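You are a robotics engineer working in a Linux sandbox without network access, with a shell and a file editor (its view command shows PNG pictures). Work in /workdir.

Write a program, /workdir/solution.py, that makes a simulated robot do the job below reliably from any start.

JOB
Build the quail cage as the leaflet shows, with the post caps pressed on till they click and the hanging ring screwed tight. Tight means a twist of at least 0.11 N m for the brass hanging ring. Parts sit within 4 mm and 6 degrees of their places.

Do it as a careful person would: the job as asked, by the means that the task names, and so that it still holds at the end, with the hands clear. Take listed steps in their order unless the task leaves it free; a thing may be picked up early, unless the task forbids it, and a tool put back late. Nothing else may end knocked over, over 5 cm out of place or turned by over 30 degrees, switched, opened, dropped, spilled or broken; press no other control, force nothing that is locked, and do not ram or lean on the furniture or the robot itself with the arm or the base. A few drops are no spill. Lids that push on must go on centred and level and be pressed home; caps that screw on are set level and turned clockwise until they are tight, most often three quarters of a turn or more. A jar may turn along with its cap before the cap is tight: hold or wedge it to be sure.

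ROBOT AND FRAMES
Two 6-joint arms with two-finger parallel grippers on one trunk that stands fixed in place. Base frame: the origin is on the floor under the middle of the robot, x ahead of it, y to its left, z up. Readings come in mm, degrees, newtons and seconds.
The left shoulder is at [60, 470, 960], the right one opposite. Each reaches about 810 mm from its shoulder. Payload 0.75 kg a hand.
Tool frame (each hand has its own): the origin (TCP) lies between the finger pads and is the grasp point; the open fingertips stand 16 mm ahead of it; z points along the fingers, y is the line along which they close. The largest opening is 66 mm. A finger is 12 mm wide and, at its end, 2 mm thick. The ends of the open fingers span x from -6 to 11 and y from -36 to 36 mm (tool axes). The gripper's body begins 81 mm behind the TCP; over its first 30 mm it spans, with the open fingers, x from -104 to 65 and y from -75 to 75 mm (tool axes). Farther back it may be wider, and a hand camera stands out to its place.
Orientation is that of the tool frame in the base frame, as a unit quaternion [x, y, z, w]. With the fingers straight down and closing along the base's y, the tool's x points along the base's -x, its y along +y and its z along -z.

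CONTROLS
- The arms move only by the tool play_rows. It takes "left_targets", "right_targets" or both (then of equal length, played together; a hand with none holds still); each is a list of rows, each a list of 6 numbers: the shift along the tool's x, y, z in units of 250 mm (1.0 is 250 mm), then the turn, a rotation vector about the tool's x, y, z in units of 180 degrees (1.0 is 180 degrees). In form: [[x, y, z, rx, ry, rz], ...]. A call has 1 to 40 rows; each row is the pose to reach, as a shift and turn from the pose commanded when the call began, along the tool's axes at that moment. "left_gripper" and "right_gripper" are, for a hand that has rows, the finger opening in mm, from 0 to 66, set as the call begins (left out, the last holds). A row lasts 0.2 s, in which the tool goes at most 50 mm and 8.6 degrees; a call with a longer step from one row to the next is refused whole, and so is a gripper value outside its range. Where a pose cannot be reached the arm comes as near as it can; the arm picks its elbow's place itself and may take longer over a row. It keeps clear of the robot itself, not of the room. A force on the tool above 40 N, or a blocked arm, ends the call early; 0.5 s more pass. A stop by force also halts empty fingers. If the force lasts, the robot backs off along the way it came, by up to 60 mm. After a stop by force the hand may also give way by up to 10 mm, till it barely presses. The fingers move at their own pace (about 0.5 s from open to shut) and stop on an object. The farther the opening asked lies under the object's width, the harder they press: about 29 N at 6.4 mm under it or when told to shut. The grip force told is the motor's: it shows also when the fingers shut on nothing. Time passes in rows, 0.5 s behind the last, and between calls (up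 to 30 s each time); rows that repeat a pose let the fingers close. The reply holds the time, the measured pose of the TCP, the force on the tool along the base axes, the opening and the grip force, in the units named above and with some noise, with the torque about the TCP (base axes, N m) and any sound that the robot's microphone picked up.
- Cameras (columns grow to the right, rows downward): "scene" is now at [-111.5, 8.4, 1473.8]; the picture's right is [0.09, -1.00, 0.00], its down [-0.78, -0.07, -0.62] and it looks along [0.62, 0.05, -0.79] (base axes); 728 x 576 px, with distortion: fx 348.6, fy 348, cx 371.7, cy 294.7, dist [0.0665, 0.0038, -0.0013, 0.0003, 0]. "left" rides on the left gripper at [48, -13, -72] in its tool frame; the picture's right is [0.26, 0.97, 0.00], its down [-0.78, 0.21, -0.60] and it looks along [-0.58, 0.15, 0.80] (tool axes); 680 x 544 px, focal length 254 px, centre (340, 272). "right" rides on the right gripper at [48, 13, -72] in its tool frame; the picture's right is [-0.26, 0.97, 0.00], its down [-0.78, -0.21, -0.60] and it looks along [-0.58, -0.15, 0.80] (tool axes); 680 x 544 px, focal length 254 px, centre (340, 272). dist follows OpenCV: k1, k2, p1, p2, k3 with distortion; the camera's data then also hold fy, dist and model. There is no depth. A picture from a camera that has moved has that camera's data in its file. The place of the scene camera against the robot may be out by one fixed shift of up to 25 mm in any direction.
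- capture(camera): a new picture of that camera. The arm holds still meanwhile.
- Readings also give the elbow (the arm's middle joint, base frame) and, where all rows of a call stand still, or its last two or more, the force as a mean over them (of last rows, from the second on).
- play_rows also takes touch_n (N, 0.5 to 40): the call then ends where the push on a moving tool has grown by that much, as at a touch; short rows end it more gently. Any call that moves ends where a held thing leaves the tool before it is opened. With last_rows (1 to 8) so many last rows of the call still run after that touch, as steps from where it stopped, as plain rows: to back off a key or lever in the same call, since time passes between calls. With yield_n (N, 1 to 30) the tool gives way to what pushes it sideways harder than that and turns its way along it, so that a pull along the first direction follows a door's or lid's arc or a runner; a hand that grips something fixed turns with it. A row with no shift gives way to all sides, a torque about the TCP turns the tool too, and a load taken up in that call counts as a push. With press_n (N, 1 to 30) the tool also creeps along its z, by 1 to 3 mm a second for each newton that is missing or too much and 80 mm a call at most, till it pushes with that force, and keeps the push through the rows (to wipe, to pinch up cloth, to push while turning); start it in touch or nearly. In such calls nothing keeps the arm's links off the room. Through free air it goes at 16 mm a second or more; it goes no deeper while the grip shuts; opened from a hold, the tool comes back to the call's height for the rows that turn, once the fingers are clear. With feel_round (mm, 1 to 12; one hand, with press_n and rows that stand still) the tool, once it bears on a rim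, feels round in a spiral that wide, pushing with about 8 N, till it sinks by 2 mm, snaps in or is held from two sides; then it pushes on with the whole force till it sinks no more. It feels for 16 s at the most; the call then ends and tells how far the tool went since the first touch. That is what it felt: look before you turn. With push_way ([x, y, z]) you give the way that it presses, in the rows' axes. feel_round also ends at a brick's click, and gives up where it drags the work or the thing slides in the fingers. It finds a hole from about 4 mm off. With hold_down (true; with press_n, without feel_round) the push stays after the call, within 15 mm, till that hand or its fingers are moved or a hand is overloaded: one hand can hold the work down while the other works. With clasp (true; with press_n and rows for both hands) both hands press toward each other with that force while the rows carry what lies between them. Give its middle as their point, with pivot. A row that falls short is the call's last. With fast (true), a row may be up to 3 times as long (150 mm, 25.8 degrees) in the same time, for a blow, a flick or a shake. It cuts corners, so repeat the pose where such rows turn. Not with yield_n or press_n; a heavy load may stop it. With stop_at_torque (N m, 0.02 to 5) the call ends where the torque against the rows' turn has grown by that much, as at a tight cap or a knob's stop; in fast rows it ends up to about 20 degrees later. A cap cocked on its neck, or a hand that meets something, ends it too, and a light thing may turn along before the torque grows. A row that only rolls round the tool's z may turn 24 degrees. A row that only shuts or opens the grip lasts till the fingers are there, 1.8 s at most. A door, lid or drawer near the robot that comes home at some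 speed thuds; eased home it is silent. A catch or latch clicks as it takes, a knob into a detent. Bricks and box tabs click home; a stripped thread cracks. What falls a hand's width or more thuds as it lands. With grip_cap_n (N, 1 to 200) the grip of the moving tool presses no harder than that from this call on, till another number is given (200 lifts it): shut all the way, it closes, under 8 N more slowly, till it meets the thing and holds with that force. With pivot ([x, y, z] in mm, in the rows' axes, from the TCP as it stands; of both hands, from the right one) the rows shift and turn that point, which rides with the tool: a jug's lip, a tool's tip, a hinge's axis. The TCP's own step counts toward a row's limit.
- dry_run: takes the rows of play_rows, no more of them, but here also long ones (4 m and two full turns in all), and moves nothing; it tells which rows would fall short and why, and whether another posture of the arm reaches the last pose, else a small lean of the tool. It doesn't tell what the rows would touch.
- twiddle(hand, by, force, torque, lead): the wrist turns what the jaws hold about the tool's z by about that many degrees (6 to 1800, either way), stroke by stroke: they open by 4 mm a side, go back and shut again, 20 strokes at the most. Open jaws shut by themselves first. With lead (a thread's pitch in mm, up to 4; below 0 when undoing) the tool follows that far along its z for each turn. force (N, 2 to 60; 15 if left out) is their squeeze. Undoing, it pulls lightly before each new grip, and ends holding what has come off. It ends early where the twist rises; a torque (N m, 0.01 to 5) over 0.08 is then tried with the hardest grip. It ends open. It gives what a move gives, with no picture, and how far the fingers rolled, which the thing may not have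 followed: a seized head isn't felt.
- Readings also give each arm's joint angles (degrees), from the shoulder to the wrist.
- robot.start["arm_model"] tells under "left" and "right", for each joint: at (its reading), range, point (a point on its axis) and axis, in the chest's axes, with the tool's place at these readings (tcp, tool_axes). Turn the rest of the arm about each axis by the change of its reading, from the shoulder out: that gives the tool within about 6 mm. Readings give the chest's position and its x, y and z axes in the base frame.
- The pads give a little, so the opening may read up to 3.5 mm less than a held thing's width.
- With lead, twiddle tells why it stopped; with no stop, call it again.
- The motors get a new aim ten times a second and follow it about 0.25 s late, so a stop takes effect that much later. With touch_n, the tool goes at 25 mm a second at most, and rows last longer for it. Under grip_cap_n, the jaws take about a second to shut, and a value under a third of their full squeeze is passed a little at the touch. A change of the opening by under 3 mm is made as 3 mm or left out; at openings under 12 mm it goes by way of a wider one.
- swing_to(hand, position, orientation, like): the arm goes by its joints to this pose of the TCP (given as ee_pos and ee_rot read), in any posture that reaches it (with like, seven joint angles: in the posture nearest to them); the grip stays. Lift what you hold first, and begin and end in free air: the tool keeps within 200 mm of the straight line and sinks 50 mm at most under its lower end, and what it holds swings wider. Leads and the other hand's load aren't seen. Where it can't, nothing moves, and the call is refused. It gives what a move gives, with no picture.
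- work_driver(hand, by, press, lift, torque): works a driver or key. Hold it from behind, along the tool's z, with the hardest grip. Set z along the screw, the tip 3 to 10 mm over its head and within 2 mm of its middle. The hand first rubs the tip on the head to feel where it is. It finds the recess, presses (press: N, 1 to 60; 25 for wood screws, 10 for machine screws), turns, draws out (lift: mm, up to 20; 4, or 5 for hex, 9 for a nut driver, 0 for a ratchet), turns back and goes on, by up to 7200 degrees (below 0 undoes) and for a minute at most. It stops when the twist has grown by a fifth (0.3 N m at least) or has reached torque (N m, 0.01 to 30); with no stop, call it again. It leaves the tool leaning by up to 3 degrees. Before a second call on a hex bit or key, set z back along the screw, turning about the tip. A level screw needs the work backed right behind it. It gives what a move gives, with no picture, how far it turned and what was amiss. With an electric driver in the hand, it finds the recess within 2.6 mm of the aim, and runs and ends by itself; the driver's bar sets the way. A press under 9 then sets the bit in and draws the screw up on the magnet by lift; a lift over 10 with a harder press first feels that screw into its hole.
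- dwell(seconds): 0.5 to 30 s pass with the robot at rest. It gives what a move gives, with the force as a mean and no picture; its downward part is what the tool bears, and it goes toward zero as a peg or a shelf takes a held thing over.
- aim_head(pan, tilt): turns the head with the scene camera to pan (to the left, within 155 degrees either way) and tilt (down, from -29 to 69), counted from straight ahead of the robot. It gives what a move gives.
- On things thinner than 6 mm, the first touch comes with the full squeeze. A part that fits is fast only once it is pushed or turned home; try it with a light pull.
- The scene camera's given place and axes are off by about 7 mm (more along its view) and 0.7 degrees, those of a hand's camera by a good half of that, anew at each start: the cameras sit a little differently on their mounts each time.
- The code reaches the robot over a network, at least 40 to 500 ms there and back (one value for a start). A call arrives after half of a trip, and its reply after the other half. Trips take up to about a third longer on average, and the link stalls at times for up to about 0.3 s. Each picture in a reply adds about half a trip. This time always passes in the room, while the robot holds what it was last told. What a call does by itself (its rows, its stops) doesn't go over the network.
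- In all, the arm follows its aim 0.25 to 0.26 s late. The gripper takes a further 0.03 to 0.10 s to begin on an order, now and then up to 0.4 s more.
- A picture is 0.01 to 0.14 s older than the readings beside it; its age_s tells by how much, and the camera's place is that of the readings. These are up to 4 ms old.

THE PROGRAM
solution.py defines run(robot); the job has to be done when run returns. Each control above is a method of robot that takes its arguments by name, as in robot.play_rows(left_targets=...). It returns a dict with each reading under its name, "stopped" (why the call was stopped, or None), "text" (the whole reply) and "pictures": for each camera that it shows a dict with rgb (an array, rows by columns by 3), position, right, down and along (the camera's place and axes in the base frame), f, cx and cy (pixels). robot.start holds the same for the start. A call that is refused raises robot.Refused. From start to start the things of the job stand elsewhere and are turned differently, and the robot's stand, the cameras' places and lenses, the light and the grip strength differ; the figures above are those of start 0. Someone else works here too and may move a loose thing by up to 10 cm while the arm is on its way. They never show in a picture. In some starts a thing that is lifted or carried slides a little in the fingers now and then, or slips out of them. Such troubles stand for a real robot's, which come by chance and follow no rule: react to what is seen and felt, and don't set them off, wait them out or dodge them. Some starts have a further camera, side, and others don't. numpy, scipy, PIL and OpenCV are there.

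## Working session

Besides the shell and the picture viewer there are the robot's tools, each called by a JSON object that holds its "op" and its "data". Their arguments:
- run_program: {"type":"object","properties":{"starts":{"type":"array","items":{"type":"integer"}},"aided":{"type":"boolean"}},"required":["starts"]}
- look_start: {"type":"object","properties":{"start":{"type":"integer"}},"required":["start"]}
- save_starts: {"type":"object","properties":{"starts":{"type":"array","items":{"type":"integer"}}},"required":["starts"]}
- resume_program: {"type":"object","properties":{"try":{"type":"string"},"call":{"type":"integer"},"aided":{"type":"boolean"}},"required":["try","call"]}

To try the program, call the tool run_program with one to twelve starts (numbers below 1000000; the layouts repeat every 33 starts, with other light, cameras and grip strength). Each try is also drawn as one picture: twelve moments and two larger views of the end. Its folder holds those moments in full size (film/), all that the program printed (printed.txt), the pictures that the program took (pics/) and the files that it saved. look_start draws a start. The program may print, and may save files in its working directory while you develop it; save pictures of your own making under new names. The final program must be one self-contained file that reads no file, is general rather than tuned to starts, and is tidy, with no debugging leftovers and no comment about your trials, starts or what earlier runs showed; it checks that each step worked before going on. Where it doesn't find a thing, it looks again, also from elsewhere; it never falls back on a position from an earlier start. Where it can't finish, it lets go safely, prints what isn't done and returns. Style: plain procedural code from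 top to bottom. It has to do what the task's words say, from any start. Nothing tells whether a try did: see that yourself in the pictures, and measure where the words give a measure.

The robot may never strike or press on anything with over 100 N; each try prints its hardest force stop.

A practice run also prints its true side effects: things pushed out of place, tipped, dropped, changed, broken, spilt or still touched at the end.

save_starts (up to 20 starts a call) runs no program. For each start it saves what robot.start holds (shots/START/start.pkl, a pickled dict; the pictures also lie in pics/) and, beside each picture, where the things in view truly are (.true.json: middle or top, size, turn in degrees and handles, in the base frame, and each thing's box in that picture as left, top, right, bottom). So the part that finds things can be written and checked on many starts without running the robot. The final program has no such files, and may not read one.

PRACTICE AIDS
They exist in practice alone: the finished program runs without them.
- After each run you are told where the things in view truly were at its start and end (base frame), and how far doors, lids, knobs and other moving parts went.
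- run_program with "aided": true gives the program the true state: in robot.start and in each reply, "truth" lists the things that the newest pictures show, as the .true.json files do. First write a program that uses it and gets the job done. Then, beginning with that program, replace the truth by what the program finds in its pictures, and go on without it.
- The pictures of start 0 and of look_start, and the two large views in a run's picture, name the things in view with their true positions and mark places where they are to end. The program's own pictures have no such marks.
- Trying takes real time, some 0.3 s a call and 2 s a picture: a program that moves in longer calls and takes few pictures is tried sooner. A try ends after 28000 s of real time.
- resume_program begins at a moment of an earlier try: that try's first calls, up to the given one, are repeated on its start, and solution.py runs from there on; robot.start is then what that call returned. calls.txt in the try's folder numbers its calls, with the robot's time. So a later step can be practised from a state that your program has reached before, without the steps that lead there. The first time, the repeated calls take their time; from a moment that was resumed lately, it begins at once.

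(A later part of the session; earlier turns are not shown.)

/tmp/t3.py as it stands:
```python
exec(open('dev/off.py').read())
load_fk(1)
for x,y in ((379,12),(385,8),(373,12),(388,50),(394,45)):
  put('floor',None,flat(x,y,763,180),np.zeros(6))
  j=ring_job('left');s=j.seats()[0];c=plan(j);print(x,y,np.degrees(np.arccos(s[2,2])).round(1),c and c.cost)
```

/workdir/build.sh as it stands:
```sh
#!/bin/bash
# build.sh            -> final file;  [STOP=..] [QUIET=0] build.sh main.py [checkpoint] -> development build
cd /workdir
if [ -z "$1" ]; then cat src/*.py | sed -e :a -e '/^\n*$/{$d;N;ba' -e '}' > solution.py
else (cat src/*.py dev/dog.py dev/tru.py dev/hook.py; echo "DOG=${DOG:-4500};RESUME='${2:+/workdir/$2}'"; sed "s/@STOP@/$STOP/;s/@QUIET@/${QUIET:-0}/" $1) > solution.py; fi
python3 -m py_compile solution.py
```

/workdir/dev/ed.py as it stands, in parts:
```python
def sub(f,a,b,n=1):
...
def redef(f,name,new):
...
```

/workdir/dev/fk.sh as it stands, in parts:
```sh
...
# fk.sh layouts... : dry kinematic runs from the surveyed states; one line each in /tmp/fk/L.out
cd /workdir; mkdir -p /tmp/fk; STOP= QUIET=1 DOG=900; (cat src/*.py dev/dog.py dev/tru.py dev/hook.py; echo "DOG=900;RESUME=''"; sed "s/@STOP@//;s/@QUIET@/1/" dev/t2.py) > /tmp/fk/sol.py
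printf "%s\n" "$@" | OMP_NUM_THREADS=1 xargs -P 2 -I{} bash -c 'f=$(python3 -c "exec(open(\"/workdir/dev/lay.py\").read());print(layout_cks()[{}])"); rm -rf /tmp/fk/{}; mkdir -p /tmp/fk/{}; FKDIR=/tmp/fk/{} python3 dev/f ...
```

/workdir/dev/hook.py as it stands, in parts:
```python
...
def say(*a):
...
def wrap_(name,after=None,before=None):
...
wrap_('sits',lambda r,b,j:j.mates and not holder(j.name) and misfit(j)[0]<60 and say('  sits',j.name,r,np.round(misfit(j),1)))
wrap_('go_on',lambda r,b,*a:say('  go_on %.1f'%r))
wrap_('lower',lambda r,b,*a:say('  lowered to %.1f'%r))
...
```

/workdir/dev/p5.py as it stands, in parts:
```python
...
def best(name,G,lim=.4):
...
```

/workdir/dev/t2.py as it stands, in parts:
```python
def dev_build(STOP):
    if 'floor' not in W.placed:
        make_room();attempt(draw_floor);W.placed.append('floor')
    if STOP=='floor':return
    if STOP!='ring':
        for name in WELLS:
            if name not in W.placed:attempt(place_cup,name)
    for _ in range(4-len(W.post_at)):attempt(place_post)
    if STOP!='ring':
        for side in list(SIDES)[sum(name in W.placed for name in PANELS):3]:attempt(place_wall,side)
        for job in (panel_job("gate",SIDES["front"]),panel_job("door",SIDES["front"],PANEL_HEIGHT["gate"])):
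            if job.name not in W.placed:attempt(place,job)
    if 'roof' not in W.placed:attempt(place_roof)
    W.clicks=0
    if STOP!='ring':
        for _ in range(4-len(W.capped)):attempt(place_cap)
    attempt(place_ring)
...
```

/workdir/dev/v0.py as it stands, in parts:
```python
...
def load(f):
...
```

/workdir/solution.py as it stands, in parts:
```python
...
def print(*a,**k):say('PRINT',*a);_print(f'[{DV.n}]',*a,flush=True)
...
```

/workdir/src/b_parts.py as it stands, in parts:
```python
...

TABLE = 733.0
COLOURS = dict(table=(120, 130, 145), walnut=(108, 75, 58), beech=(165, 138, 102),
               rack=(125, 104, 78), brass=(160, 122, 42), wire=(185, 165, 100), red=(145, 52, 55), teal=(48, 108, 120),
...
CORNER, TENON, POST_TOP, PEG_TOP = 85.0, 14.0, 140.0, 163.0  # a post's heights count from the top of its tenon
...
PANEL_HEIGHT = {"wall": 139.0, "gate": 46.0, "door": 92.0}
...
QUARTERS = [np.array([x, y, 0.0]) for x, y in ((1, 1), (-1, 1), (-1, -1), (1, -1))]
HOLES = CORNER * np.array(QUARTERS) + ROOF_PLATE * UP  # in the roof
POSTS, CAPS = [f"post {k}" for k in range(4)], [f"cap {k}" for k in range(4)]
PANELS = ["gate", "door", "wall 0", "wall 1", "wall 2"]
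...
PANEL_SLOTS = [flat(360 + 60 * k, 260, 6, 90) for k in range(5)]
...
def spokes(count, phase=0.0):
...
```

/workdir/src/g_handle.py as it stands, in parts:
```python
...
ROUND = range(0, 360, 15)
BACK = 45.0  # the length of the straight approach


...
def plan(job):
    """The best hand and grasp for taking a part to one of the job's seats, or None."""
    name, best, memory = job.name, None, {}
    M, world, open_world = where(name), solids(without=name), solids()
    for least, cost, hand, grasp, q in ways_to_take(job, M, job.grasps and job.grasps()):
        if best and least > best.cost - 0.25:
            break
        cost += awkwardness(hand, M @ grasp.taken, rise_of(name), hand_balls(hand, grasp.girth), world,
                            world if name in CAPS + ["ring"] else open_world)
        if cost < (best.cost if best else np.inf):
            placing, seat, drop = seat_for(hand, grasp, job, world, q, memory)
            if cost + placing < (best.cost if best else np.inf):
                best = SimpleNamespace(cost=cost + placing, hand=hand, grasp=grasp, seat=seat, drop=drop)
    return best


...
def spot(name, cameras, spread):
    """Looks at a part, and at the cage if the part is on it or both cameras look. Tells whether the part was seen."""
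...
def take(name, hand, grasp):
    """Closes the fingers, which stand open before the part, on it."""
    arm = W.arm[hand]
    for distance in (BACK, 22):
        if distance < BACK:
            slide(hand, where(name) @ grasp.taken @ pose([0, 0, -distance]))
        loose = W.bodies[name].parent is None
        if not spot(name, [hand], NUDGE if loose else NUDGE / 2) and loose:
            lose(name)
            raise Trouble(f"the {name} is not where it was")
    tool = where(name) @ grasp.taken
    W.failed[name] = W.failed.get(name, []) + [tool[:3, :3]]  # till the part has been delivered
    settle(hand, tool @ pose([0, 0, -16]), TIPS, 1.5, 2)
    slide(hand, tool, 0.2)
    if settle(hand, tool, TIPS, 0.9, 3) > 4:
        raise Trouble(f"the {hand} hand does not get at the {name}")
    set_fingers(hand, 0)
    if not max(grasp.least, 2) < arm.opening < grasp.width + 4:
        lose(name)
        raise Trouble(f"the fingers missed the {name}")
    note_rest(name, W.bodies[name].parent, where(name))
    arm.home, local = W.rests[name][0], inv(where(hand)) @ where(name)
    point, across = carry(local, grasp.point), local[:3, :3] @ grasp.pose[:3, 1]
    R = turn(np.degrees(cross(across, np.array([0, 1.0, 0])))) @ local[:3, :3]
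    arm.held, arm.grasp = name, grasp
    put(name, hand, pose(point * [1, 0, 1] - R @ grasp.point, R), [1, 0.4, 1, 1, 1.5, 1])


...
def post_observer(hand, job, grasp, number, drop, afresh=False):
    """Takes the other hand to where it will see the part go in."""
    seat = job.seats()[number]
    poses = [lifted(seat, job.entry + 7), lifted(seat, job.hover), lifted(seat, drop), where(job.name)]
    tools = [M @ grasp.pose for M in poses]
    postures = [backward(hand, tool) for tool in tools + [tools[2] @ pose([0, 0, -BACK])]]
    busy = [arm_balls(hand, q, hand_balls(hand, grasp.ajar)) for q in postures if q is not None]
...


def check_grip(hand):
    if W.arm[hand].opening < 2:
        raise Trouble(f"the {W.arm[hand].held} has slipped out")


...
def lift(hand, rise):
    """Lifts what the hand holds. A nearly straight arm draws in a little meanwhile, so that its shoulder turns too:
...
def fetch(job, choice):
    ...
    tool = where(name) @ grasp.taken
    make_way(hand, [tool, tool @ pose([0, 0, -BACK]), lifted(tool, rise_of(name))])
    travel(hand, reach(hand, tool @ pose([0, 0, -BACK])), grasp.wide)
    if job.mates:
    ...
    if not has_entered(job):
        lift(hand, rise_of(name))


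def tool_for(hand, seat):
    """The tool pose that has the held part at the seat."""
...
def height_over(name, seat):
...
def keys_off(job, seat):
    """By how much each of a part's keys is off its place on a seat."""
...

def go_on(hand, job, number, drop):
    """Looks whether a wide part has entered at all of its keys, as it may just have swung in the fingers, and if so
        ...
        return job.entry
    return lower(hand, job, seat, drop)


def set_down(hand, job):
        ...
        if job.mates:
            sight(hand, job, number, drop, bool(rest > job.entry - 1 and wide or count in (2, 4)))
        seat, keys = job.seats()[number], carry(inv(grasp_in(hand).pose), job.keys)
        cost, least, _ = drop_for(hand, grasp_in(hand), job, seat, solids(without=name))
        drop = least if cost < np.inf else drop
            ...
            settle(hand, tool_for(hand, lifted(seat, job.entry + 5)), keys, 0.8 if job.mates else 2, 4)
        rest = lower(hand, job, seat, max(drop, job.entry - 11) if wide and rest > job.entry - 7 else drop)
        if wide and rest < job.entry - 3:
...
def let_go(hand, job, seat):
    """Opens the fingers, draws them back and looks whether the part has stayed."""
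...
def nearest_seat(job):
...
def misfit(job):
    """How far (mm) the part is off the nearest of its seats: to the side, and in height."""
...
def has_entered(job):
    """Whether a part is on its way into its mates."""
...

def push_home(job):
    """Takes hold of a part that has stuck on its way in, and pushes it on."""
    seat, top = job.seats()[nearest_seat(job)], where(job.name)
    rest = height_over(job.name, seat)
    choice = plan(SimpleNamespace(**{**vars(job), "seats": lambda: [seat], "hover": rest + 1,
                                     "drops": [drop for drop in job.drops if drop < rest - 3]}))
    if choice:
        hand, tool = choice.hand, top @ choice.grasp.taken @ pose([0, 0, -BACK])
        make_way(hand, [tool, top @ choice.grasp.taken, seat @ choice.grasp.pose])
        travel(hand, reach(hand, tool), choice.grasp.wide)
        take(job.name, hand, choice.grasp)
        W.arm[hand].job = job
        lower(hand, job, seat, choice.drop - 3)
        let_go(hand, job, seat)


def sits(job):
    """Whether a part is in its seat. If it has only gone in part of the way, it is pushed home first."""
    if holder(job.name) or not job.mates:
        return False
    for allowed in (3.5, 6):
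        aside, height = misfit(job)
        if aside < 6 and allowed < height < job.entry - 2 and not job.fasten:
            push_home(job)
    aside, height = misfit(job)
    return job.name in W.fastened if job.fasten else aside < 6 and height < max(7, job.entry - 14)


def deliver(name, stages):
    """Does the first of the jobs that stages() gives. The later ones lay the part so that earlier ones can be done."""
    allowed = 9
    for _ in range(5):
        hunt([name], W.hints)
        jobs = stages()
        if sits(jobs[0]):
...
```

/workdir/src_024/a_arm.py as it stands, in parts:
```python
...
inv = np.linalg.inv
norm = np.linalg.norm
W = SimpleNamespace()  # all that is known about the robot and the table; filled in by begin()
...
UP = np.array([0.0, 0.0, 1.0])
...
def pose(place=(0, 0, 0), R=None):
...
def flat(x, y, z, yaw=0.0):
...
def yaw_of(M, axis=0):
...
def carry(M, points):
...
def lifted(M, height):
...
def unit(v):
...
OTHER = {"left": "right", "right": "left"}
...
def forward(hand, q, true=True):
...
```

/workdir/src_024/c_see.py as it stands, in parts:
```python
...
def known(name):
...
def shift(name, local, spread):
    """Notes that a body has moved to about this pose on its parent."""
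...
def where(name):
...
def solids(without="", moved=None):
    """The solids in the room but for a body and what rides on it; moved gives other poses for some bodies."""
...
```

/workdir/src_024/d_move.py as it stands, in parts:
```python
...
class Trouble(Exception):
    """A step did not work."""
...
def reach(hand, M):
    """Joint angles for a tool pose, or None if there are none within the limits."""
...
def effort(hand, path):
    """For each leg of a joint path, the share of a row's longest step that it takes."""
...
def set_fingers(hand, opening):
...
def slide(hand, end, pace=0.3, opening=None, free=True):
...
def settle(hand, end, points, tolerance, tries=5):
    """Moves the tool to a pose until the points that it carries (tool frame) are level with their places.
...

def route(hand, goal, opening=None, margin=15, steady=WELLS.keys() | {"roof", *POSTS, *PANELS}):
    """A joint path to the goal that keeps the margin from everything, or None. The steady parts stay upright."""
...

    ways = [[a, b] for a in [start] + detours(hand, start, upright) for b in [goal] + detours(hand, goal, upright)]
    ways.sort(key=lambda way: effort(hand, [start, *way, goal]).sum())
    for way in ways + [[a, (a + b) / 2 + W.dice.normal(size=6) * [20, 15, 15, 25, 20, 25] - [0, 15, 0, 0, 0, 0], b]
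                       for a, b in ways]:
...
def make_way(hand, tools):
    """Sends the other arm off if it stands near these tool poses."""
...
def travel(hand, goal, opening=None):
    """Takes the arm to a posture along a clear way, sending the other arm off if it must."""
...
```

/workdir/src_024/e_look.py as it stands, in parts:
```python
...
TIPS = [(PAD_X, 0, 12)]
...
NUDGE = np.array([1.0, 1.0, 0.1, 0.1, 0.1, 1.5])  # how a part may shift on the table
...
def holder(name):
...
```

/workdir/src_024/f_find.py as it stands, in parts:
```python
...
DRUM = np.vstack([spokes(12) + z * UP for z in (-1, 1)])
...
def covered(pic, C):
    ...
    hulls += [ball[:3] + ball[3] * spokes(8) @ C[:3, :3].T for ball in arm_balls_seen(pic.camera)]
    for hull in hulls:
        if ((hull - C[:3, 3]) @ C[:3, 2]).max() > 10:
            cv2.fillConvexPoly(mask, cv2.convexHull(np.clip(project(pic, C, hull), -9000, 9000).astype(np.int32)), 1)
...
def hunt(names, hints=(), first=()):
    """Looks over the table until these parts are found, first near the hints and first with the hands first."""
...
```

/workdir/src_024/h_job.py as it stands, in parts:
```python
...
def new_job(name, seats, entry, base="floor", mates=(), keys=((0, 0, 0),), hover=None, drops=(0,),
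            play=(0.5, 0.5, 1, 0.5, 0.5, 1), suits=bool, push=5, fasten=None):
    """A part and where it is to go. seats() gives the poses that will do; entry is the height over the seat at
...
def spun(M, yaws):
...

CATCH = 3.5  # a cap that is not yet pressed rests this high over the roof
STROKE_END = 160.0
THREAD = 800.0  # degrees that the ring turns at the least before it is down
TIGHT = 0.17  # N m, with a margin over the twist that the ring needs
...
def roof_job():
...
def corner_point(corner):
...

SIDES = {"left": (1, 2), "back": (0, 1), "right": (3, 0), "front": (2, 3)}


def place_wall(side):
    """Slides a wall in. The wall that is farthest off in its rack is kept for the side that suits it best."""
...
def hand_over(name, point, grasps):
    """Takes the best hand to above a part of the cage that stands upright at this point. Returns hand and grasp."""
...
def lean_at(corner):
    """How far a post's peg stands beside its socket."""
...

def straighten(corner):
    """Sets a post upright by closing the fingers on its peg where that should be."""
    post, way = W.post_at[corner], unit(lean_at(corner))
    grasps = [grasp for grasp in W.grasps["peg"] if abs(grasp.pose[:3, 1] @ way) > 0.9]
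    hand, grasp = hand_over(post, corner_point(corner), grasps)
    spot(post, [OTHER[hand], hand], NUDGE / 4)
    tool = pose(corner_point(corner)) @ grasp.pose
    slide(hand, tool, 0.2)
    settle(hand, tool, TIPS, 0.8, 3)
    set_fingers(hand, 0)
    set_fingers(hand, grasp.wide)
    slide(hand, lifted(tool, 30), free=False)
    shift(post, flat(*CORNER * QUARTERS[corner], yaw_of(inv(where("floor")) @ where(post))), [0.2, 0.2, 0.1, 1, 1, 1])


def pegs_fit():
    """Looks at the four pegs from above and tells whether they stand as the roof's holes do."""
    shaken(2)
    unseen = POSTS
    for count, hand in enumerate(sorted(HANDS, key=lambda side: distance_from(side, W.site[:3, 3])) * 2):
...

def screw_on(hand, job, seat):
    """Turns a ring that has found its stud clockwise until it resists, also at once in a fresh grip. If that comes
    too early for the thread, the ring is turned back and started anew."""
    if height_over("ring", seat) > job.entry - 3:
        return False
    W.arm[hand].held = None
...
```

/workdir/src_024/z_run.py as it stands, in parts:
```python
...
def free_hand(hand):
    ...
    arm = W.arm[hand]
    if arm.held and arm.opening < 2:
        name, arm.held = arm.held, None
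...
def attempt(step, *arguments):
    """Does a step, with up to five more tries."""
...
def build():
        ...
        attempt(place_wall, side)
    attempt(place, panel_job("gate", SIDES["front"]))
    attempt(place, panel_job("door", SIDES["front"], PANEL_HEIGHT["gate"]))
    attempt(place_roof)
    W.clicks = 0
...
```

```bash
cd /workdir; cat > /tmp/e1.py <<'EOF'
exec(open('dev/ed.py').read())
# 1. empty grip
sub('g','BACK = 45.0  # the length of the straight approach','BACK = 45.0  # the length of the straight approach\nEMPTY = 0.8  # fingers that close further than this hold nothing')
sub('g','max(grasp.least, 2)','max(grasp.least, EMPTY)')
sub('g','if W.arm[hand].opening < 2:','if W.arm[hand].opening < EMPTY:')
sub('z','if arm.held and arm.opening < 2:','if arm.held and arm.opening < EMPTY:')
# 2. stud
sub('h','''def screw_on(hand, job, seat):''','''def find_stud(hand, seat):
    """Rubs a ring that rests on the tip of its stud round in growing circles. Tells whether it has sunk over it."""
    for k, way in enumerate(np.vstack([spokes(6), spokes(8, 0.5)])):
        height = height_over("ring", seat)
        if height < ON_STUD:
            break
        slide(hand, tool_for(hand, pose((1.8 + k / 6) * way) @ lifted(seat, height - 4)), 0.2, free=False)
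    return height_over("ring", seat) < ON_STUD


def screw_on(hand, job, seat):''')
sub('h','''    if height_over("ring", seat) > job.entry - 3:
        return False''','''    if not find_stud(hand, seat):
        return False''')
sub('h','STROKE_END = 160.0\n','ON_STUD = 5.5  # a ring that has found its stud rests lower than this over the knob\nSTROKE_END = 160.0  # the farthest that the wrist is rolled\n')
# 3. caps
sub('f','''    for hull in hulls:
        if ((hull - C''','''    if "roof" in W.placed:  # and the places of the caps
        hulls += [hole + 16 * UP + DRUM * [13, 13, 18] for hole in carry(where("roof"), HOLES)]
    for hull in hulls:
        if ((hull - C''')
redef('g','sits','''
def sits(job):
    """Whether a part is in its seat. If it has only gone in part of the way, it is pushed home first."""
    if holder(job.name) or not job.mates:
        return False
    if job.fasten:
        return job.name in W.fastened
    if job.name in CAPS:  # it is pressed home afterwards
        return has_entered(job)
    for allowed in (3.5, 6):
        check_grooves(job)
        aside, height = misfit(job)
        if aside < 6 and allowed < height < job.entry - 2:
            push_home(job)
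    check_grooves(job)
    aside, height = misfit(job)
    return aside < 6 and height < max(7, job.entry - 14)
''')
# 4. route
sub('d','''    ways.sort(key=lambda way: effort(hand, [start, *way, goal]).sum())
''','''    ways.sort(key=lambda way: effort(hand, [start, *way, goal]).sum() + sum(brink(hand, q) for q in way) / 12)
''')
sub('d','''def route(hand, goal''','''def brink(hand, q):
    """By how much a part that is carried comes nearer to the table's front edge than it should."""
    return max(where("racks")[0, 3] + FRONT_EDGE + 90 - forward(hand, q)[0, 3], 0) if W.arm[hand].held else 0


def route(hand, goal''')
sub('b','TABLE = 733.0\n','TABLE, FRONT_EDGE = 733.0, 230.0  # the table\'s height, and its edge in the racks\' frame\n')
# 5. panels
redef('g','rise_of','''
def rise_of(job):
    """How far a part is lifted straight up to come free."""
    place = carry(inv(where("floor")), where(job.name)[:3, 3])
    if job.name in PANELS and np.abs(place[:2]).max() < 105 and not has_entered(job):
        return max(45, PEG_TOP + 12 - place[2])
    return 45 if job.name in PANELS else 35
''')
sub('g','''    M, world, open_world = where(name), solids(without=name), solids()
''','''    M, rise, world, open_world = where(name), rise_of(job), solids(without=name), solids()
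''')
sub('g','M @ grasp.taken, rise_of(name), hand_balls','M @ grasp.taken, rise, hand_balls')
sub('g','lifted(tool, rise_of(name))','lifted(tool, rise_of(job))')
sub('g','lift(hand, rise_of(name))','lift(hand, rise_of(job))')
redef('g','lower','''
def lower(hand, job, number, end):
    """Lowers the held part in steps to the height end over a seat. Returns the height at which it came to rest."""
    height = min(height_over(job.name, job.seats()[number]), job.entry + 5)
    for _ in range(24):
        seat = job.seats()[number]
        rest = height_over(job.name, seat)
        if rest < end + 0.8 or rest - height > (job.push if rest < job.entry - 3 else 5):
            break
        step = 20 if rest < job.entry - 10 and rest - height < 3 else 3.5
        height = max(height - step, min(height - 2.5, end + 1))
        slide(hand, tool_for(hand, lifted(seat, height)), 0.2, free=height > job.entry + 1)
    return height_over(job.name, seat)
''')
sub('g','''    seat = job.seats()[number]
    miss = keys_off(job, seat)
''','''    miss = keys_off(job, job.seats()[number])
''')
sub('g','    return lower(hand, job, seat, drop)','    return lower(hand, job, number, drop)')
sub('g','rest = lower(hand, job, seat, max(','rest = lower(hand, job, number, max(')
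sub('g','''wide or count in (2, 4)))
''','''wide or count in (2, 4)))
        check_grooves(job)
''')
sub('g','''def go_on(hand''','''def splay(posts):
    """By how much the tops of two posts stand too far apart."""
    a, b = (carry(where(post), POST_TOP * UP) for post in posts)
    return norm(a - b) - 2 * CORNER


def is_wedged(job):
    """Whether a panel that is not yet down has its posts too far apart to run in both grooves."""
    between_posts = job.name in PANELS and job.mates
    return bool(between_posts) and splay(job.mates) > 7 and height_over(job.name, job.seats()[0]) > 3


def check_grooves(job):
    if is_wedged(job):
        raise Trouble(f"the {job.name} is not in both grooves")


def go_on(hand''')
redef('g','push_home','''
def push_home(job):
    """Takes hold of a part that has stuck on its way in, and pushes it on."""
    number, top = nearest_seat(job), where(job.name)
    seat = job.seats()[number]
    rest = height_over(job.name, seat)
    choice = plan(SimpleNamespace(**{**vars(job), "seats": lambda: [seat], "hover": rest + 1,
                                     "drops": [drop for drop in job.drops if drop < rest - 3]}))
    if choice:
        hand, tool = choice.hand, top @ choice.grasp.taken @ pose([0, 0, -BACK])
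        make_way(hand, [tool, top @ choice.grasp.taken, seat @ choice.grasp.pose])
        travel(hand, reach(hand, tool), choice.grasp.wide)
        take(job.name, hand, choice.grasp)
        W.arm[hand].job = job
        lower(hand, job, number, choice.drop - 3)
        let_go(hand, job, job.seats()[number])
''')
redef('h','panel_job','''
def panel_job(name, side):
    """A panel is aimed midway between the posts, at the height of its lower edge. The door rests on the gate."""
    posts, rest = [W.post_at[corner] for corner in SIDES[side]], PANEL_HEIGHT["gate"] * (name == "door")

    def seats():
        height = np.clip(height_over(name, where("floor")), 0, POST_TOP)
        a, b = (carry(where(post), height * UP) for post in posts)
        yaw = np.degrees(np.arctan2(*(b - a)[1::-1]))
        return spun(flat(*(a + b)[:2] / 2, where("floor")[2, 3] + rest, yaw), (0, 180))

    return new_job(name, seats, POST_TOP - rest, mates=posts, keys=[(-78, 0, 0), (78, 0, 0)],
                   hover=PEG_TOP - rest + 15, drops=range(0, 80, 8), play=(0.7, 0.7, 2, 0.7, 0.3, 0.5), push=8)


def rack_job(name):
    """Puts a panel back into its slot."""
    slot = PANEL_SLOTS[PANELS.index(name)]
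    return new_job(name, lambda: spun(where("racks") @ slot, (0, 180)), 28, base="racks", hover=45)
''')
sub('h','''SIDES = {"left": (1, 2), "back": (0, 1), "right": (3, 0), "front": (2, 3)}


''','')
sub('h','CATCH = 3.5 ','SIDES = {"left": (1, 2), "back": (0, 1), "right": (3, 0), "front": (2, 3)}  # with their corners\nCATCH = 3.5 ')
redef('h','place_wall','')
redef('h','straighten','''
def straighten(corner):
    """Sets a post upright by closing the fingers on its peg where that should be. A peg that stands too far aside
    for that is fetched."""
    post, way = W.post_at[corner], unit(lean_at(corner))
    aside = pose(max(norm(lean_at(corner)) - 10, 0) * way)
    grasps = [grasp for grasp in W.grasps["peg"] if abs(grasp.pose[:3, 1] @ way) > 0.9]
    hand, grasp = hand_over(post, carry(aside, corner_point(corner)), grasps)
    spot(post, [OTHER[hand], hand], NUDGE / 4)
    tool = pose(corner_point(corner)) @ grasp.pose
    slide(hand, aside @ tool, 0.2)
    settle(hand, aside @ tool, TIPS, 0.8, 3)
    set_fingers(hand, 0)
    if aside[:3, 3].any():
        slide(hand, tool, 0.2, free=False)
    set_fingers(hand, grasp.wide)
    slide(hand, lifted(tool, 30), free=False)
    shift(post, flat(*CORNER * QUARTERS[corner], yaw_of(inv(where("floor")) @ where(post))), [0.2, 0.2, 0.1, 1, 1, 1])
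''')
redef('h','place_roof','''
def true_up():
    """Sets upright the posts that the panels have pushed aside."""
    for _ in range(3):
        if pegs_fit():
            return
        leans = [norm(lean_at(corner)) for corner in range(4)]
        for corner in np.argsort(leans)[::-1]:
            if leans[corner] > 0.6 * max(leans):
                straighten(corner)


def place_panel(name, side):
    """Slides a panel in. If it has wedged its posts apart, it goes back to the rack while they are set upright."""
    hunt([name], W.hints)
    job = panel_job(name, side)
    if is_wedged(job):
        if holder(name):
            lift(holder(name), rise_of(rack_job(name)))
        deliver(name, lambda: [rack_job(name)])
    if W.bodies[name].parent == "racks" and abs(splay(job.mates)) > 4:
        true_up()
    place(job)


def place_wall(side):
    """Goes on with a wall that has left its rack. Else the one farthest off is kept for the side that suits it best."""
    walls = [name for name in PANELS[2:] if name not in W.placed]
    walls = [name for name in walls if W.bodies[name].parent != "racks"] or walls
    if len(walls) > 1:
        plans = [plan(panel_job(walls[-1], other)) for other in list(SIDES)[list(SIDES).index(side):3]]
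        if np.argmin([choice.cost if choice else np.inf for choice in plans]) == 0:
            walls.reverse()
    place_panel(walls[0], side)


def place_roof():
    if known("roof") and W.bodies["roof"].parent is None:
        true_up()
    place(roof_job())
''')
sub('z','''    attempt(place, panel_job("gate", SIDES["front"]))
    attempt(place, panel_job("door", SIDES["front"], PANEL_HEIGHT["gate"]))
''','''    for name in ("gate", "door"):
        attempt(place_panel, name, "front")
''')
sub('dev/t2.py','''        for job in (panel_job("gate",SIDES["front"]),panel_job("door",SIDES["front"],PANEL_HEIGHT["gate"])):
            if job.name not in W.placed:attempt(place,job)''','''        for name in ("gate","door"):
            if name not in W.placed:attempt(place_panel,name,"front")''')
sub('dev/hook.py',"wrap_('go_on'","wrap_('find_stud',lambda r,b,h,s:say('  find_stud',r,'%.1f > %.1f'%(b,height_over('ring',s))),lambda h,s:height_over('ring',s))\nwrap_('check_grooves',None,lambda j:j.name in PANELS and j.mates and say('  splay %.1f h %.1f'%(splay(j.mates),height_over(j.name,j.seats()[0]))))\nwrap_('go_on'")
EOF
python3 /tmp/e1.py && QUIET=1 DOG=9000 ./build.sh dev/t2.py && cat dev/fk.sh; grep -n "def put\|def shift\|def known\|def where\|def loosen" -A8 src/c_see.py | head -90; grep "CK\|PRINT" runs/024_start67/log.txt | cut -c1-150
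```

```text
#!/bin/bash
# fk.sh layouts... : dry kinematic runs from the surveyed states; one line each in /tmp/fk/L.out
cd /workdir; mkdir -p /tmp/fk; STOP= QUIET=1 DOG=900; (cat src/*.py dev/dog.py dev/tru.py dev/hook.py; echo "DOG=900;RESUME=''"; sed "s/@STOP@//;s/@QUIET@/1/" dev/t2.py) > /tmp/fk/sol.py
printf "%s\n" "$@" | OMP_NUM_THREADS=1 xargs -P 2 -I{} bash -c 'f=$(python3 -c "exec(open(\"/workdir/dev/lay.py\").read());print(layout_cks()[{}])"); rm -rf /tmp/fk/{}; mkdir -p /tmp/fk/{}; FKDIR=/tmp/fk/{} python3 dev/fake.py {} $f > /tmp/fk/{}.out 2>&1; rm -f /tmp/fk/{}/st_* /tmp/fk/{}/o_*'
20:def known(name):
21-    return name in W.bodies and W.bodies[name].present
22-
23-
24:def put(name, parent, local, spread):
25-    """Notes that a body lies at this pose on its parent: a body, a hand or None, the room."""
26-    if name not in W.bodies:
27-        W.bodies[name] = SimpleNamespace(block=new_block(spread))
28-    body = W.bodies[name]
29-    body.parent, body.local, body.present = parent, local, kind(name) in W.shapes
30-    W.x[body.block] = W.P[body.block, :] = W.P[:, body.block] = 0
31-    loosen(name, spread)
32-
--
34:def loosen(name, spread):
35-    block = W.bodies[name].block
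36-    W.P[block, block] += np.diag(np.square(spread))
37-
38-
39:def shift(name, local, spread):
40-    """Notes that a body has moved to about this pose on its parent."""
41-    W.bodies[name].local, W.x[W.bodies[name].block] = local, 0
42-    loosen(name, spread)
43-
44-
45-def belief():
46-    return W.x.copy(), W.P.copy(), {name: body.local for name, body in W.bodies.items()}, W.shares
47-
--
79:def where(name):
80-    if name is None:
81-        return np.eye(4)
82-    if name in HANDS:
83-        return forward(name, angles(name))
84-    body = W.bodies[name]
85-    change = W.x[body.block]
86-    return where(body.parent) @ pose(body.local[:3, 3] + change[:3], turn(change[3:]) @ body.local[:3, :3])
87-
[0 0s] CK survey  wall 1 cpu 1
[32 68s] CK clear_away dish None wall 101 cpu 12
[53 98s] CK clear_away blue None wall 152 cpu 17
[74 133s] CK clear_away yellow None wall 211 cpu 25
[95 167s] CK clear_away cap 1 None wall 266 cpu 34
[118 207s] CK clear_away cap 3 None wall 325 cpu 38
[118 207s] CK clear_away ring left wall 325 cpu 38
[118 207s] CK clear_away cap 0 left wall 325 cpu 38
[138 242s] CK clear_away cap 2 right wall 378 cpu 40
[138 242s] CK draw_floor  wall 378 cpu 40
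[294 487s] PRINT Trying again: the floor does not come to the building place
[296 490s] CK place_cup dish wall 842 cpu 68
[326 533s] CK place_cup blue wall 919 cpu 73
[351 566s] CK place_cup yellow wall 977 cpu 77
[385 620s] CK place_post  wall 1060 cpu 82
[419 661s] CK place_post  wall 1136 cpu 85
[450 700s] CK place_post  wall 1208 cpu 88
[479 739s] CK place_post  wall 1279 cpu 91
[517 786s] CK place_wall left wall 1382 cpu 94
[574 871s] CK place_wall back wall 1599 cpu 100
[619 950s] CK place_wall right wall 1764 cpu 116
[725 1133s] CK place gate wall 2102 cpu 127
[850 1305s] PRINT Trying again: the gate does not go into its place
[974 1476s] PRINT Trying again: the gate does not go into its place
[1097 1632s] PRINT Trying again: the gate does not go into its place
[1219 1797s] PRINT Trying again: the gate does not go into its place
[1353 1981s] PRINT Trying again: the gate does not go into its place
[1487 2176s] PRINT STOPPED AS the gate does not go into its place
[1545 2252s] PRINT FINISHED
[1545 2252s] CK end wall 4449 cpu 216
```

```bash
cd /workdir; TROUBLE=1 dev/fk.sh 3 7; cat /tmp/fk/3.out /tmp/fk/7.out | cut -c1-250 | tail -30; python3 dev/lg.py 024_start67 640 725 | cut -c1-210 | grep -v "est-true" | head -70
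```

```text
[574] Trying again: test door
[574] Trying again: test door
[664] Trying again: test roof
[664] Trying again: test roof
[729] Trying again: test cap 0
[729] Trying again: test cap 0
[948] Trying again: test ring
[948] Trying again: test ring
[1029] FINISHED
[88] Trying again: test dish
[88] Trying again: test dish
[133] Trying again: test blue
[133] Trying again: test blue
[177] Trying again: test yellow
[177] Trying again: test yellow
[221] Trying again: test post 0
[221] Trying again: test post 0
[360] Trying again: test wall 0
[360] Trying again: test wall 0
[492] Trying again: test gate
[492] Trying again: test gate
[542] Trying again: test door
[542] Trying again: test door
[632] Trying again: test roof
[633] Trying again: test roof
[698] Trying again: test cap 2
[698] Trying again: test cap 2
[930] Trying again: test ring
[930] Trying again: test ring
[1009] FINISHED
643 rl dish=99 blue=64 p1=83 p2=75 p3=89 f=51 w1=87 p 0:[-0.8 1.6 -0.1 0.1 0.1 0.2] w 1:[0.1 1.4 5.2 -0.7 0. 0.1] | F[6.5 1. ] wall 1[0. 0.5 0.6]t0/0.5
648 rl dish=97 blue=68 yellow=100 p0=19 p1=92 p2=70 p3=75 f=36 w1=92 w 1:[1.4 -2. -0.4 -0.2 0. -0.2] | F[7.2 1.9] wall 1[-0.1 -0.3 0. ]t0/0.5
653 rl dish=95 blue=51 p1=92 p2=80 p3=93 f=91 w1=92 w 1:[0.1 -2. -0.5 -0.1 -0.2 0.] | F[6.7 1.4] wall 1[-0.8 -0.6 -0.6]t1/0.6
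658 rl dish=100 blue=76 yellow=100 p0=52 p1=88 p2=91 p3=74 f=55 w1=89 dish:[-2. 0.5 -0. 0. -0.1 -0.1] blue:[-1.9 0.6 -0. 0. -0.1 -0.1] yellow:[-1.9 0.5 0.1 0. -0.1 -0.1] p 0:[-1.8 0.3 0.1 -0.4 -1. 0.3] p 1:[-1.
662 rl dish=100 blue=69 p1=70 p2=73 p3=75 f=36 w1=97 w 1:[1. -1.9 1.3 -0.1 -0.1 0.] | F[5. 1.5] wall 1[ 0. -0.2 -0.7]t1/1.1
671 lowered to 125.1
673 rl dish=100 blue=76 p0=84 p1=70 p2=81 p3=79 f=41 w1=95 w 1:[1. -1.6 0.2 0.2 -0.1 0.] | F[5.5 1.2] wall 1[ 0. -0.3 -0.2]t0/0.1
680 lowered to 10.2
680 go_on 10.2
685 rl dish=96 blue=44 yellow=100 p0=76 p1=95 p2=72 p3=88 f=41 w1=88 p 1:[1.1 0.2 -0.1 -3. -0.1 -0.5] p 2:[0.7 -0.3 0. 3.4 0.5 -0.2] p 3:[0.7 0.1 0.1 3.7 0.3 -0.2] w 1:[2.3 -0.2 10.3 1. 0.1 -0.8] | F[6.3 1.2] p
690 l dish=99 blue=87 yellow=86 p0=68 p3=62 f=43 w1=93 dish:[0.3 1.7 -0. -0. -0. 0.] blue:[0.3 1.7 -0.1 -0. -0. 0.] yellow:[0.3 1.7 -0.1 -0. -0. 0.] p 0:[0.3 1.8 -0.1 0.1 -0. -0.2] p 1:[0.2 1.7 -0. 0.1 -0.1 0.1
692 l dish=92 blue=85 yellow=95 p0=83 p3=69 f=35 w1=90 | F[6.7 2.8] post 1[-0.2 -3.5 -2. ]t5/3.3 wall 1[-0.3 1. -1.2]t2/1.1
695 fingers 0 2.4 31.4
696 lowered to 8.4
701 rl dish=94 blue=73 yellow=80 p0=75 p2=92 p3=65 f=62 w1=75 | F[5.7 2.5] post 1[ 0.4 -3.1 -1.8]t5/3.2 wall 1[ 0. 1.7 -7.5]t2/0.8
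705 try slid wall 1 [0.3 0.6 5.7 1.6 -0.3 0.2]
705 rl dish=90 blue=74 yellow=79 p0=85 p1=91 p3=75 f=58 w1=88 p 1:[0.1 0.1 -0. -2. -0.4 -0.1] w 1:[0.1 -0.2 6.6 1.4 -0.5 0.1] | F[5.7 2.5] wall 1[-0.5 -0.2 -0.9]t2/2.0
709 r dish=79 blue=66 yellow=100 p1=82 f=54 w1=90 | F[5.6 1.6] wall 1[-0.4 -0.3 -0.7]t2/2.1
711 r dish=87 blue=65 yellow=97 p1=75 f=46 w1=96 | F[5.6 1.3] wall 1[-0.5 -0.7 -0.7]t2/2.1
714 fingers 0 2.4 31.1
716 lowered to 3.8
721 lr dish=90 blue=59 yellow=98 p0=96 p1=65 f=20 w1=94 w 1:[2.1 -0.5 1.5 -0.2 0.6 -0.6] | F[ 5.3 -0.3] post 2[ 1.3 3.9 -1.2]t5/3.4 post 3[-0.6 2.6 -1.8]t6/4.7 wall 1[ 0. 2.4 -3. ]t2/0.6
725 lr dish=88 blue=60 yellow=95 p0=89 p1=92 p3=76 f=29 w1=90 w 1:[0.7 -0.8 2.1 -0.2 -0.2 0.] | F[5.9 0.5] post 2[ 1.4 4. -1.1]t5/3.4 wall 1[-0.1 1.2 -0.8]t2/0.6
725 sits wall 1 True [3.4 4.4]
725 CK place gate
```

```bash
cd /workdir; ls runs/024_start67/st_69*.pkl; sed -n 686,692p runs/024_start67/calls.txt | cut -c1-120; python3 - <<'EOF'
import pickle
r=pickle.load(open('/workdir/runs/024_start67/st_690.pkl','rb'))
print(r[0],r[2],r[1]['placed'])
pickle.dump((689,r[1]),open('/workdir/dev/ck67.pkl','wb'))
EOF
cp dev/t2.py dev/t3.py; sed -i "s/        for name in (\"gate\",\"door\"):/        if STOP=='walls':return\n        for name in (\"gate\",\"door\"):/; s/    if 'roof' not in W.placed:attempt(place_roof)/    if 'roof' not in W.placed:attempt(place_roof)\n    if STOP=='roof':return/" dev/t2.py; STOP=roof QUIET=1 DOG=3000 ./build.sh dev/t2.py dev/ck67.pkl; tail -32 solution.py | head -24
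```

```text
runs/024_start67/st_690.pkl
runs/024_start67/st_692.pkl
686 1071.9 s play_rows
687 1072.9 s play_rows
688 1077.5 s play_rows
689 1080.1 s play_rows
690 1080.2 s capture
691 1081.9 s play_rows
692 1082.0 s capture
690 ['left'] ['floor', 'dish', 'blue', 'yellow', 'post 0', 'post 1', 'post 2', 'post 3', 'wall 2', 'wall 0']
    finally:
        pickle.dump(DV.log,open('log.pkl','wb'));ck('end')
DOG=3000;RESUME='/workdir/dev/ck67.pkl'
def dev_build(STOP):
    if 'floor' not in W.placed:
        make_room();attempt(draw_floor);W.placed.append('floor')
    if STOP=='floor':return
    if STOP!='ring':
        for name in WELLS:
            if name not in W.placed:attempt(place_cup,name)
    for _ in range(4-len(W.post_at)):attempt(place_post)
    if STOP!='ring':
        for side in list(SIDES)[sum(name in W.placed for name in PANELS):3]:attempt(place_wall,side)
        if STOP=='walls':return
        for name in ("gate","door"):
            if name not in W.placed:attempt(place_panel,name,"front")
    if 'roof' not in W.placed:attempt(place_roof)
    if STOP=='roof':return
    W.clicks=0
    if STOP!='ring':
        for _ in range(4-len(W.capped)):attempt(place_cap)
    attempt(place_ring)
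def dev_run(robot):
    STOP=os.environ.get('STOP','roof');DV.quiet=1
```

{"op": "resume_program", "data": {"try": "024_start67", "call": 689, "aided": true}}

```text
start 67: the program ran to its end; ended at 1486 s after 257 calls; force stops 0; side effects: none; picture: runs/025_start67/film.png
truly, at the start (base frame, mm): cage floor middle [585.0, -25.0, 748.0], turned 90.0 degrees; yellow seed cup middle [334.0, 18.0, 749.0], turned -21.0 degrees; blue grit cup middle [431.0, 8.0, 749.0], turned 43.0 degrees; white sand dish middle [326.0, -189.0, 749.0], turned -24.0 degrees; grooved corner post middle [445.0, -240.0, 828.0], turned -90.0 degrees; grooved corner post middle [510.0, -240.0, 828.0], turned -90.0 degrees; grooved corner post middle [575.0, -240.0, 828.0], turned -90.0 degrees; grooved corner post middle [640.0, -240.0, 828.0], turned -90.0 degrees; red feeding gate middle [410.0, 200.0, 762.0], turned -90.0 degrees; teal cage door middle [470.0, 200.0, 785.0], turned -90.0 degrees; barred wall panel middle [530.0, 200.0, 808.0], turned -90.0 degrees; barred wall panel middle [590.0, 200.0, 808.0], turned -90.0 degrees; barred wall panel middle [650.0, 200.0, 808.0], turned -90.0 degrees; domed cage roof middle [550.0, -472.0, 775.0], turned 76.0 degrees; brass post cap middle [413.0, -160.0, 744.0], turned 33.0 degrees; brass post cap middle [371.0, -373.0, 744.0], turned -67.0 degrees
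truly, at the end (base frame, mm): cage floor middle [377.0, 0.0, 748.0], turned 179.0 degrees; blue grit cup middle [341.0, 41.0, 765.0], turned 116.0 degrees; white sand dish middle [377.0, -32.0, 765.0], turned -9.0 degrees; grooved corner post middle [463.0, 84.0, 839.0], turned -91.0 degrees; grooved corner post middle [293.0, 86.0, 839.0], turned -2.0 degrees; grooved corner post middle [462.0, -86.0, 839.0], turned -91.0 degrees; grooved corner post middle [291.0, -84.0, 839.0], turned -91.0 degrees; barred wall panel middle [377.0, -85.0, 832.0], turned -1.0 degrees; barred wall panel middle [292.0, 2.0, 832.0], turned -90.0 degrees; domed cage roof middle [378.0, 1.0, 945.0], turned 179.0 degrees; brass post cap middle [607.0, 406.0, 744.0], turned 114.0 degrees; brass post cap middle [371.0, -373.0, 744.0], turned -67.0 degrees; brass post cap middle [492.0, -624.0, 744.0], turned -77.0 degrees; brass post cap middle [472.0, -312.0, 744.0], turned -55.0 degrees; brass hanging ring middle [416.0, 376.0, 742.0], turned -34.0 degrees
[946] FINISHED
```

```bash
cd /workdir; grep -v "est-true\|anchor\|fingers" runs/025_start67/log.txt | cut -c1-170 | head -110
```

```text
[689 1080s] CK place_wall right wall 1426 cpu 2
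[689 1080s] plan wall 1 ('left', 0.82, 'tilt', 30, 'w', 6, array([  0.,   0., 133.]), 'drop', 0)
[691 1084s] look l dish=93 blue=50 yellow=86 post3=58 floor=76 wall1=94
[693 1086s] look l dish=95 blue=69 yellow=82 post3=57 floor=79 wall1=87
[702 1098s] look l wall1=79 wall 1:[ 0.9  0.3 -1.8 -1.  -1.4 -0.4]
[705 1104s]     try slid wall 1 [ 0.   0.2 -0.2  0.1  0.   0.3]
[705 1104s] look l wall1=97 wall 1:[2.2 1.4 4.8 2.  0.7 0.3]
[713 1114s]   lowered to 0.4
[717 1118s] look l wall1=77
[719 1122s] look l dish=100 blue=77 yellow=98 post0=92 post1=58 post2=75 post3=84 floor=19 dish:[-2.2  0.6 -0.  -0.  -0.  -0.9] post 0:[-0.5 -0.7 -0.   0.3 -0.6 -1.9] pos
[721 1126s] look r dish=100 blue=73 yellow=99 post0=72 post1=92 post2=73 post3=35 floor=44 post 1:[-0.6 -0.9  0.3 -0.2  0.1  2.4]
[721 1126s] pegs_fit True 3[ 0.6 -0.1] 2[0.2 1.5] 0[-0.9  0.1] 1[ 0.  -0.7]
[721 1126s]   splay -0.6 h -22.6
[721 1126s]   splay -0.6 h -22.6
[721 1126s]   splay -0.6 h -22.6
[721 1126s] plan wall 1 ('left', 1.02, 'tilt', 20, 'w', 6, array([  0.,   0., 133.]), 'drop', 0)
[725 1137s] look l wall1=79
[727 1139s] look l wall1=87 wall 1:[-0.1 -1.6 -0.2 -0.  -0.  -0.2]
[736 1149s] look l wall1=95 wall 1:[ 0.9 -1.7  0.6  0.1  0.  -0.3]
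[740 1156s] look rl dish=100 blue=70 yellow=100 post0=74 post1=93 post2=80 post3=89 floor=42 wall1=84 wall 1:[-0.5 -1.8 -0.5 -0.1 -0.   0. ]
[745 1166s] look rl dish=100 blue=62 post1=76 post2=70 post3=84 floor=22 wall1=81 wall 1:[ 0.6 -1.8 -0.2 -0.4 -0.1  0.2]
[748 1170s] look rl dish=100 blue=77 yellow=100 post1=67 post2=70 post3=86 floor=31 wall1=91 wall 1:[ 1.4 -2.7 -0.6 -0.7 -0.2  0. ]
[752 1180s] look rl dish=100 blue=83 yellow=95 post1=87 post2=76 post3=90 floor=26 wall1=84
[756 1188s] look rl dish=100 blue=61 post0=78 post1=62 post2=81 post3=83 floor=38 wall1=91 wall 1:[ 1.3 -1.9 -0.1 -0.2 -0.2  0.2]
[756 1188s]   splay -0.4 h 149.3
[762 1195s]   lowered to 127.3
[764 1195s] look rl dish=100 post0=69 post1=48 post2=78 post3=78 floor=38 wall1=88 wall 1:[ 1.  -2.   0.6 -0.3 -0.  -0. ]
[772 1207s]   lowered to -0.6
[772 1207s]   go_on -0.6
[777 1211s] look rl dish=97 blue=60 yellow=100 post0=71 post1=84 post2=80 post3=74 floor=35 wall1=90
[777 1211s]   splay -2.2 h -0.2
[777 1211s]   splay -2.2 h -0.2
[777 1211s]   splay -2.2 h -0.2
[777 1211s]   sits wall 1 True [0.9 0.9]
[777 1211s] CK place_panel gate front wall 1680 cpu 8
[777 1211s]   splay -3.2 h -23.4
[777 1211s]   splay -3.2 h -23.4
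[777 1211s]   splay -3.2 h -23.4
[777 1211s] plan gate ('left', 2.92, 'tilt', 0, 'w', 6, array([ 0.,  0., 40.]), 'drop', 64)
[780 1222s] look l gate=87
[782 1224s] look l gate=70
[787 1230s] look l gate=71 gate:[ 2.7 -0.2  0.3 -0.9 -2.  -0.3]
[791 1237s] look rl dish=100 blue=65 yellow=100 post0=74 post1=42 post2=81 post3=64 floor=71 gate=75
[797 1250s]     try slid gate [ 0.2 -0.1  1.  -0.1  0.7  0.1]
[797 1250s] look rl dish=100 blue=89 yellow=100 post0=57 post1=63 post2=84 post3=58 floor=36 gate=69 gate:[ 2.1 -1.1 -0.5 -0.1  0.5  0.3]
[801 1259s]     try slid gate [ 0.8  0.1  0.6 -0.2 -0.2 -0.1]
[801 1259s] look rl dish=96 blue=83 yellow=96 post0=61 post1=84 post2=71 post3=100 floor=50 gate=66 gate:[ 3.4 -0.9 -0.2 -0.4 -1.4 -0.1]
[805 1268s]     try slid gate [-0.1 -0.  -0.1 -0.  -0.  -0. ]
[805 1268s]     try slid gate [ 0.  -0.  -0.  -0.1  3.6  0.1]
[805 1268s] look rl dish=99 blue=65 yellow=99 post0=78 post1=58 post2=86 floor=52 gate=64 blue:[ 1.9 -0.4 -0.  -0.  -0.  -0.5] yellow:[ 1.9 -0.9 -0.   0.   0.  -0.5] post
[809 1277s]     try slid gate [ 1.   0.4  0.6 -0.   0.3 -0.5]
[809 1277s] look rl dish=99 blue=61 yellow=77 post0=59 post1=72 floor=39 gate=86 gate:[ 3.  -0.9  0.4 -0.1 -0.  -0.6]
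[809 1277s]   splay 1.4 h 140.8
[817 1285s]   lowered to 126.0
[819 1285s]     try slid gate [-0.4  0.1 -1.6  0.5 -0.5 -0.2]
[819 1285s] look rl dish=93 blue=70 yellow=67 post0=70 post1=79 floor=42 gate=83 gate:[ 1.7 -0.9 -1.7  0.3 -0.6 -0.1]
[822 1291s]   lowered to 64.7
[822 1291s]   go_on 64.7
[827 1295s] look rl dish=98 blue=56 yellow=73 post0=100 post1=79 floor=29 gate=70 dish:[-0.2  1.7 -0.  -0.   0.   0.2] blue:[-0.3  1.6 -0.1 -0.  -0.   0.2] yellow:[-0.4  
[827 1295s]   splay 0.3 h -0.8
[827 1295s]   splay 0.3 h -0.8
[827 1295s]   splay 0.3 h -0.8
[827 1295s]   sits gate True [1.3 1.3]
[827 1295s] CK place_panel door front wall 1873 cpu 17
[827 1295s]   splay 0.3 h -69.7
[827 1295s]   splay 0.3 h -69.7
[827 1295s]   splay 0.3 h -69.7
[827 1295s] plan door ('left', 0.33, 'tilt', 0, 'w', 6, array([ 0.,  0., 86.]), 'drop', 0)
[833 1314s] look l door=53
[835 1316s] look l door=57
[842 1324s] look l door=70
[846 1330s] look rl dish=100 blue=77 yellow=100 post0=74 post1=72 post2=79 post3=77 floor=20 door=89 door:[ 5.6 -1.1 -0.9 -0.   0.7  0.2]
[851 1339s] look rl dish=98 blue=79 yellow=100 post0=92 post1=67 post2=62 floor=6 door=84
[851 1339s]   splay -0.2 h 101.6
[860 1348s]   lowered to 80.4
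[862 1348s] look rl dish=96 blue=71 yellow=95 post0=95 post1=70 post2=64 floor=0 door=83
[866 1355s]   lowered to 0.6
[866 1355s]   go_on 0.6
[871 1359s]     try slid door [ 1.3 -0.5 -1.2  0.  -0.3 -0.7]
[871 1359s] look rl dish=92 blue=73 yellow=98 post0=68 post1=63 post2=71 floor=12 door=82 dish:[ 0.1  3.2 -0.  -0.  -0.   0.5] blue:[-0.6  2.8 -0.  -0.  -0.   0.5] yellow
[871 1359s]   splay -1.2 h -3.7
[871 1359s] plan door None
[871 1359s]   splay -1.2 h -3.7
[871 1359s]   splay -1.2 h -3.7
[871 1359s]   sits door True [1.8 4.7]
[871 1359s] CK place_roof  wall 1962 cpu 23
[874 1371s] look l dish=100 blue=80 yellow=98 post0=60 post1=85 post2=75 post3=74 floor=46 dish:[ 0.3 -2.5 -0.   0.   0.  -1.4] blue:[ 2.1 -1.6 -0.   0.   0.  -1.4] yello
[877 1379s] look r dish=93 blue=64 yellow=99 post0=68 post1=27 post2=96 post3=46 floor=73 post 0:[-1.7  0.1 -0.2  0.1  0.3  0.1] post 1:[-1.8 -0.9 -0.  -0.2  0.1  0.3]
[877 1379s] pegs_fit True 3[1.4 0.3] 2[-0.1  0.8] 0[-0.5 -0.2] 1[-0.1 -1. ]
[877 1379s] plan roof ('right', 1.15, 'tilt', 20, 'w', 25, array([ 0.,  0., 61.]), 'drop', 0)
[880 1386s] look r roof=80
[882 1388s] look r roof=73
[887 1394s] look r roof=63
[891 1403s] look lr yellow=70 post0=69 post1=65 post3=62 floor=32 roof=84 roof:[ 0.7  0.4 -1.8  0.  -0.1 -0.2]
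[896 1412s]     try slid roof [-0.  -0.   0.  -0.   0.1  0. ]
[896 1412s] look lr dish=75 post0=67 post1=52 post2=86 roof=61
[903 1420s]   lowered to 17.2
[905 1420s]     try slid roof [ 0.1 -0.  -0.1 -0.  -0.  -0. ]
[905 1420s] look lr post0=0 post1=67 post2=82 roof=60
[905 1420s]   go_on 23.0
[912 1432s]     try slid roof [ 0.1  0.  -0.1 -0.   0.  -0. ]
[912 1432s] look lr yellow=100 post0=85 post1=97 post3=67 floor=33 roof=83 post 2:[-1.6 -0.2 -0.   0.   0.  -0.1]
[916 1440s]     try slid roof [-0.1  0.   0.1  0.  -0.1  0.1]
[916 1440s] look lr post0=87 post1=62 floor=54 roof=75
[920 1451s] look lr yellow=98 post1=90 post3=86 floor=19 roof=88
[931 1463s]   lowered to 6.6
[933 1463s]     try slid roof [ 0.2  0.  -0.3  0.1 -0.  -0.1]
[933 1463s] look lr post0=100 post1=96 post2=85 post3=93 floor=65 roof=76 post 2:[ 1.8  0.2 -0.1  0.2 -0.7  0.4] post 3:[ 1.7 -1.1 -0.  -0.2 -0.3  0.5]
[937 1468s]   lowered to 0.9
[937 1468s]   go_on 0.9
```

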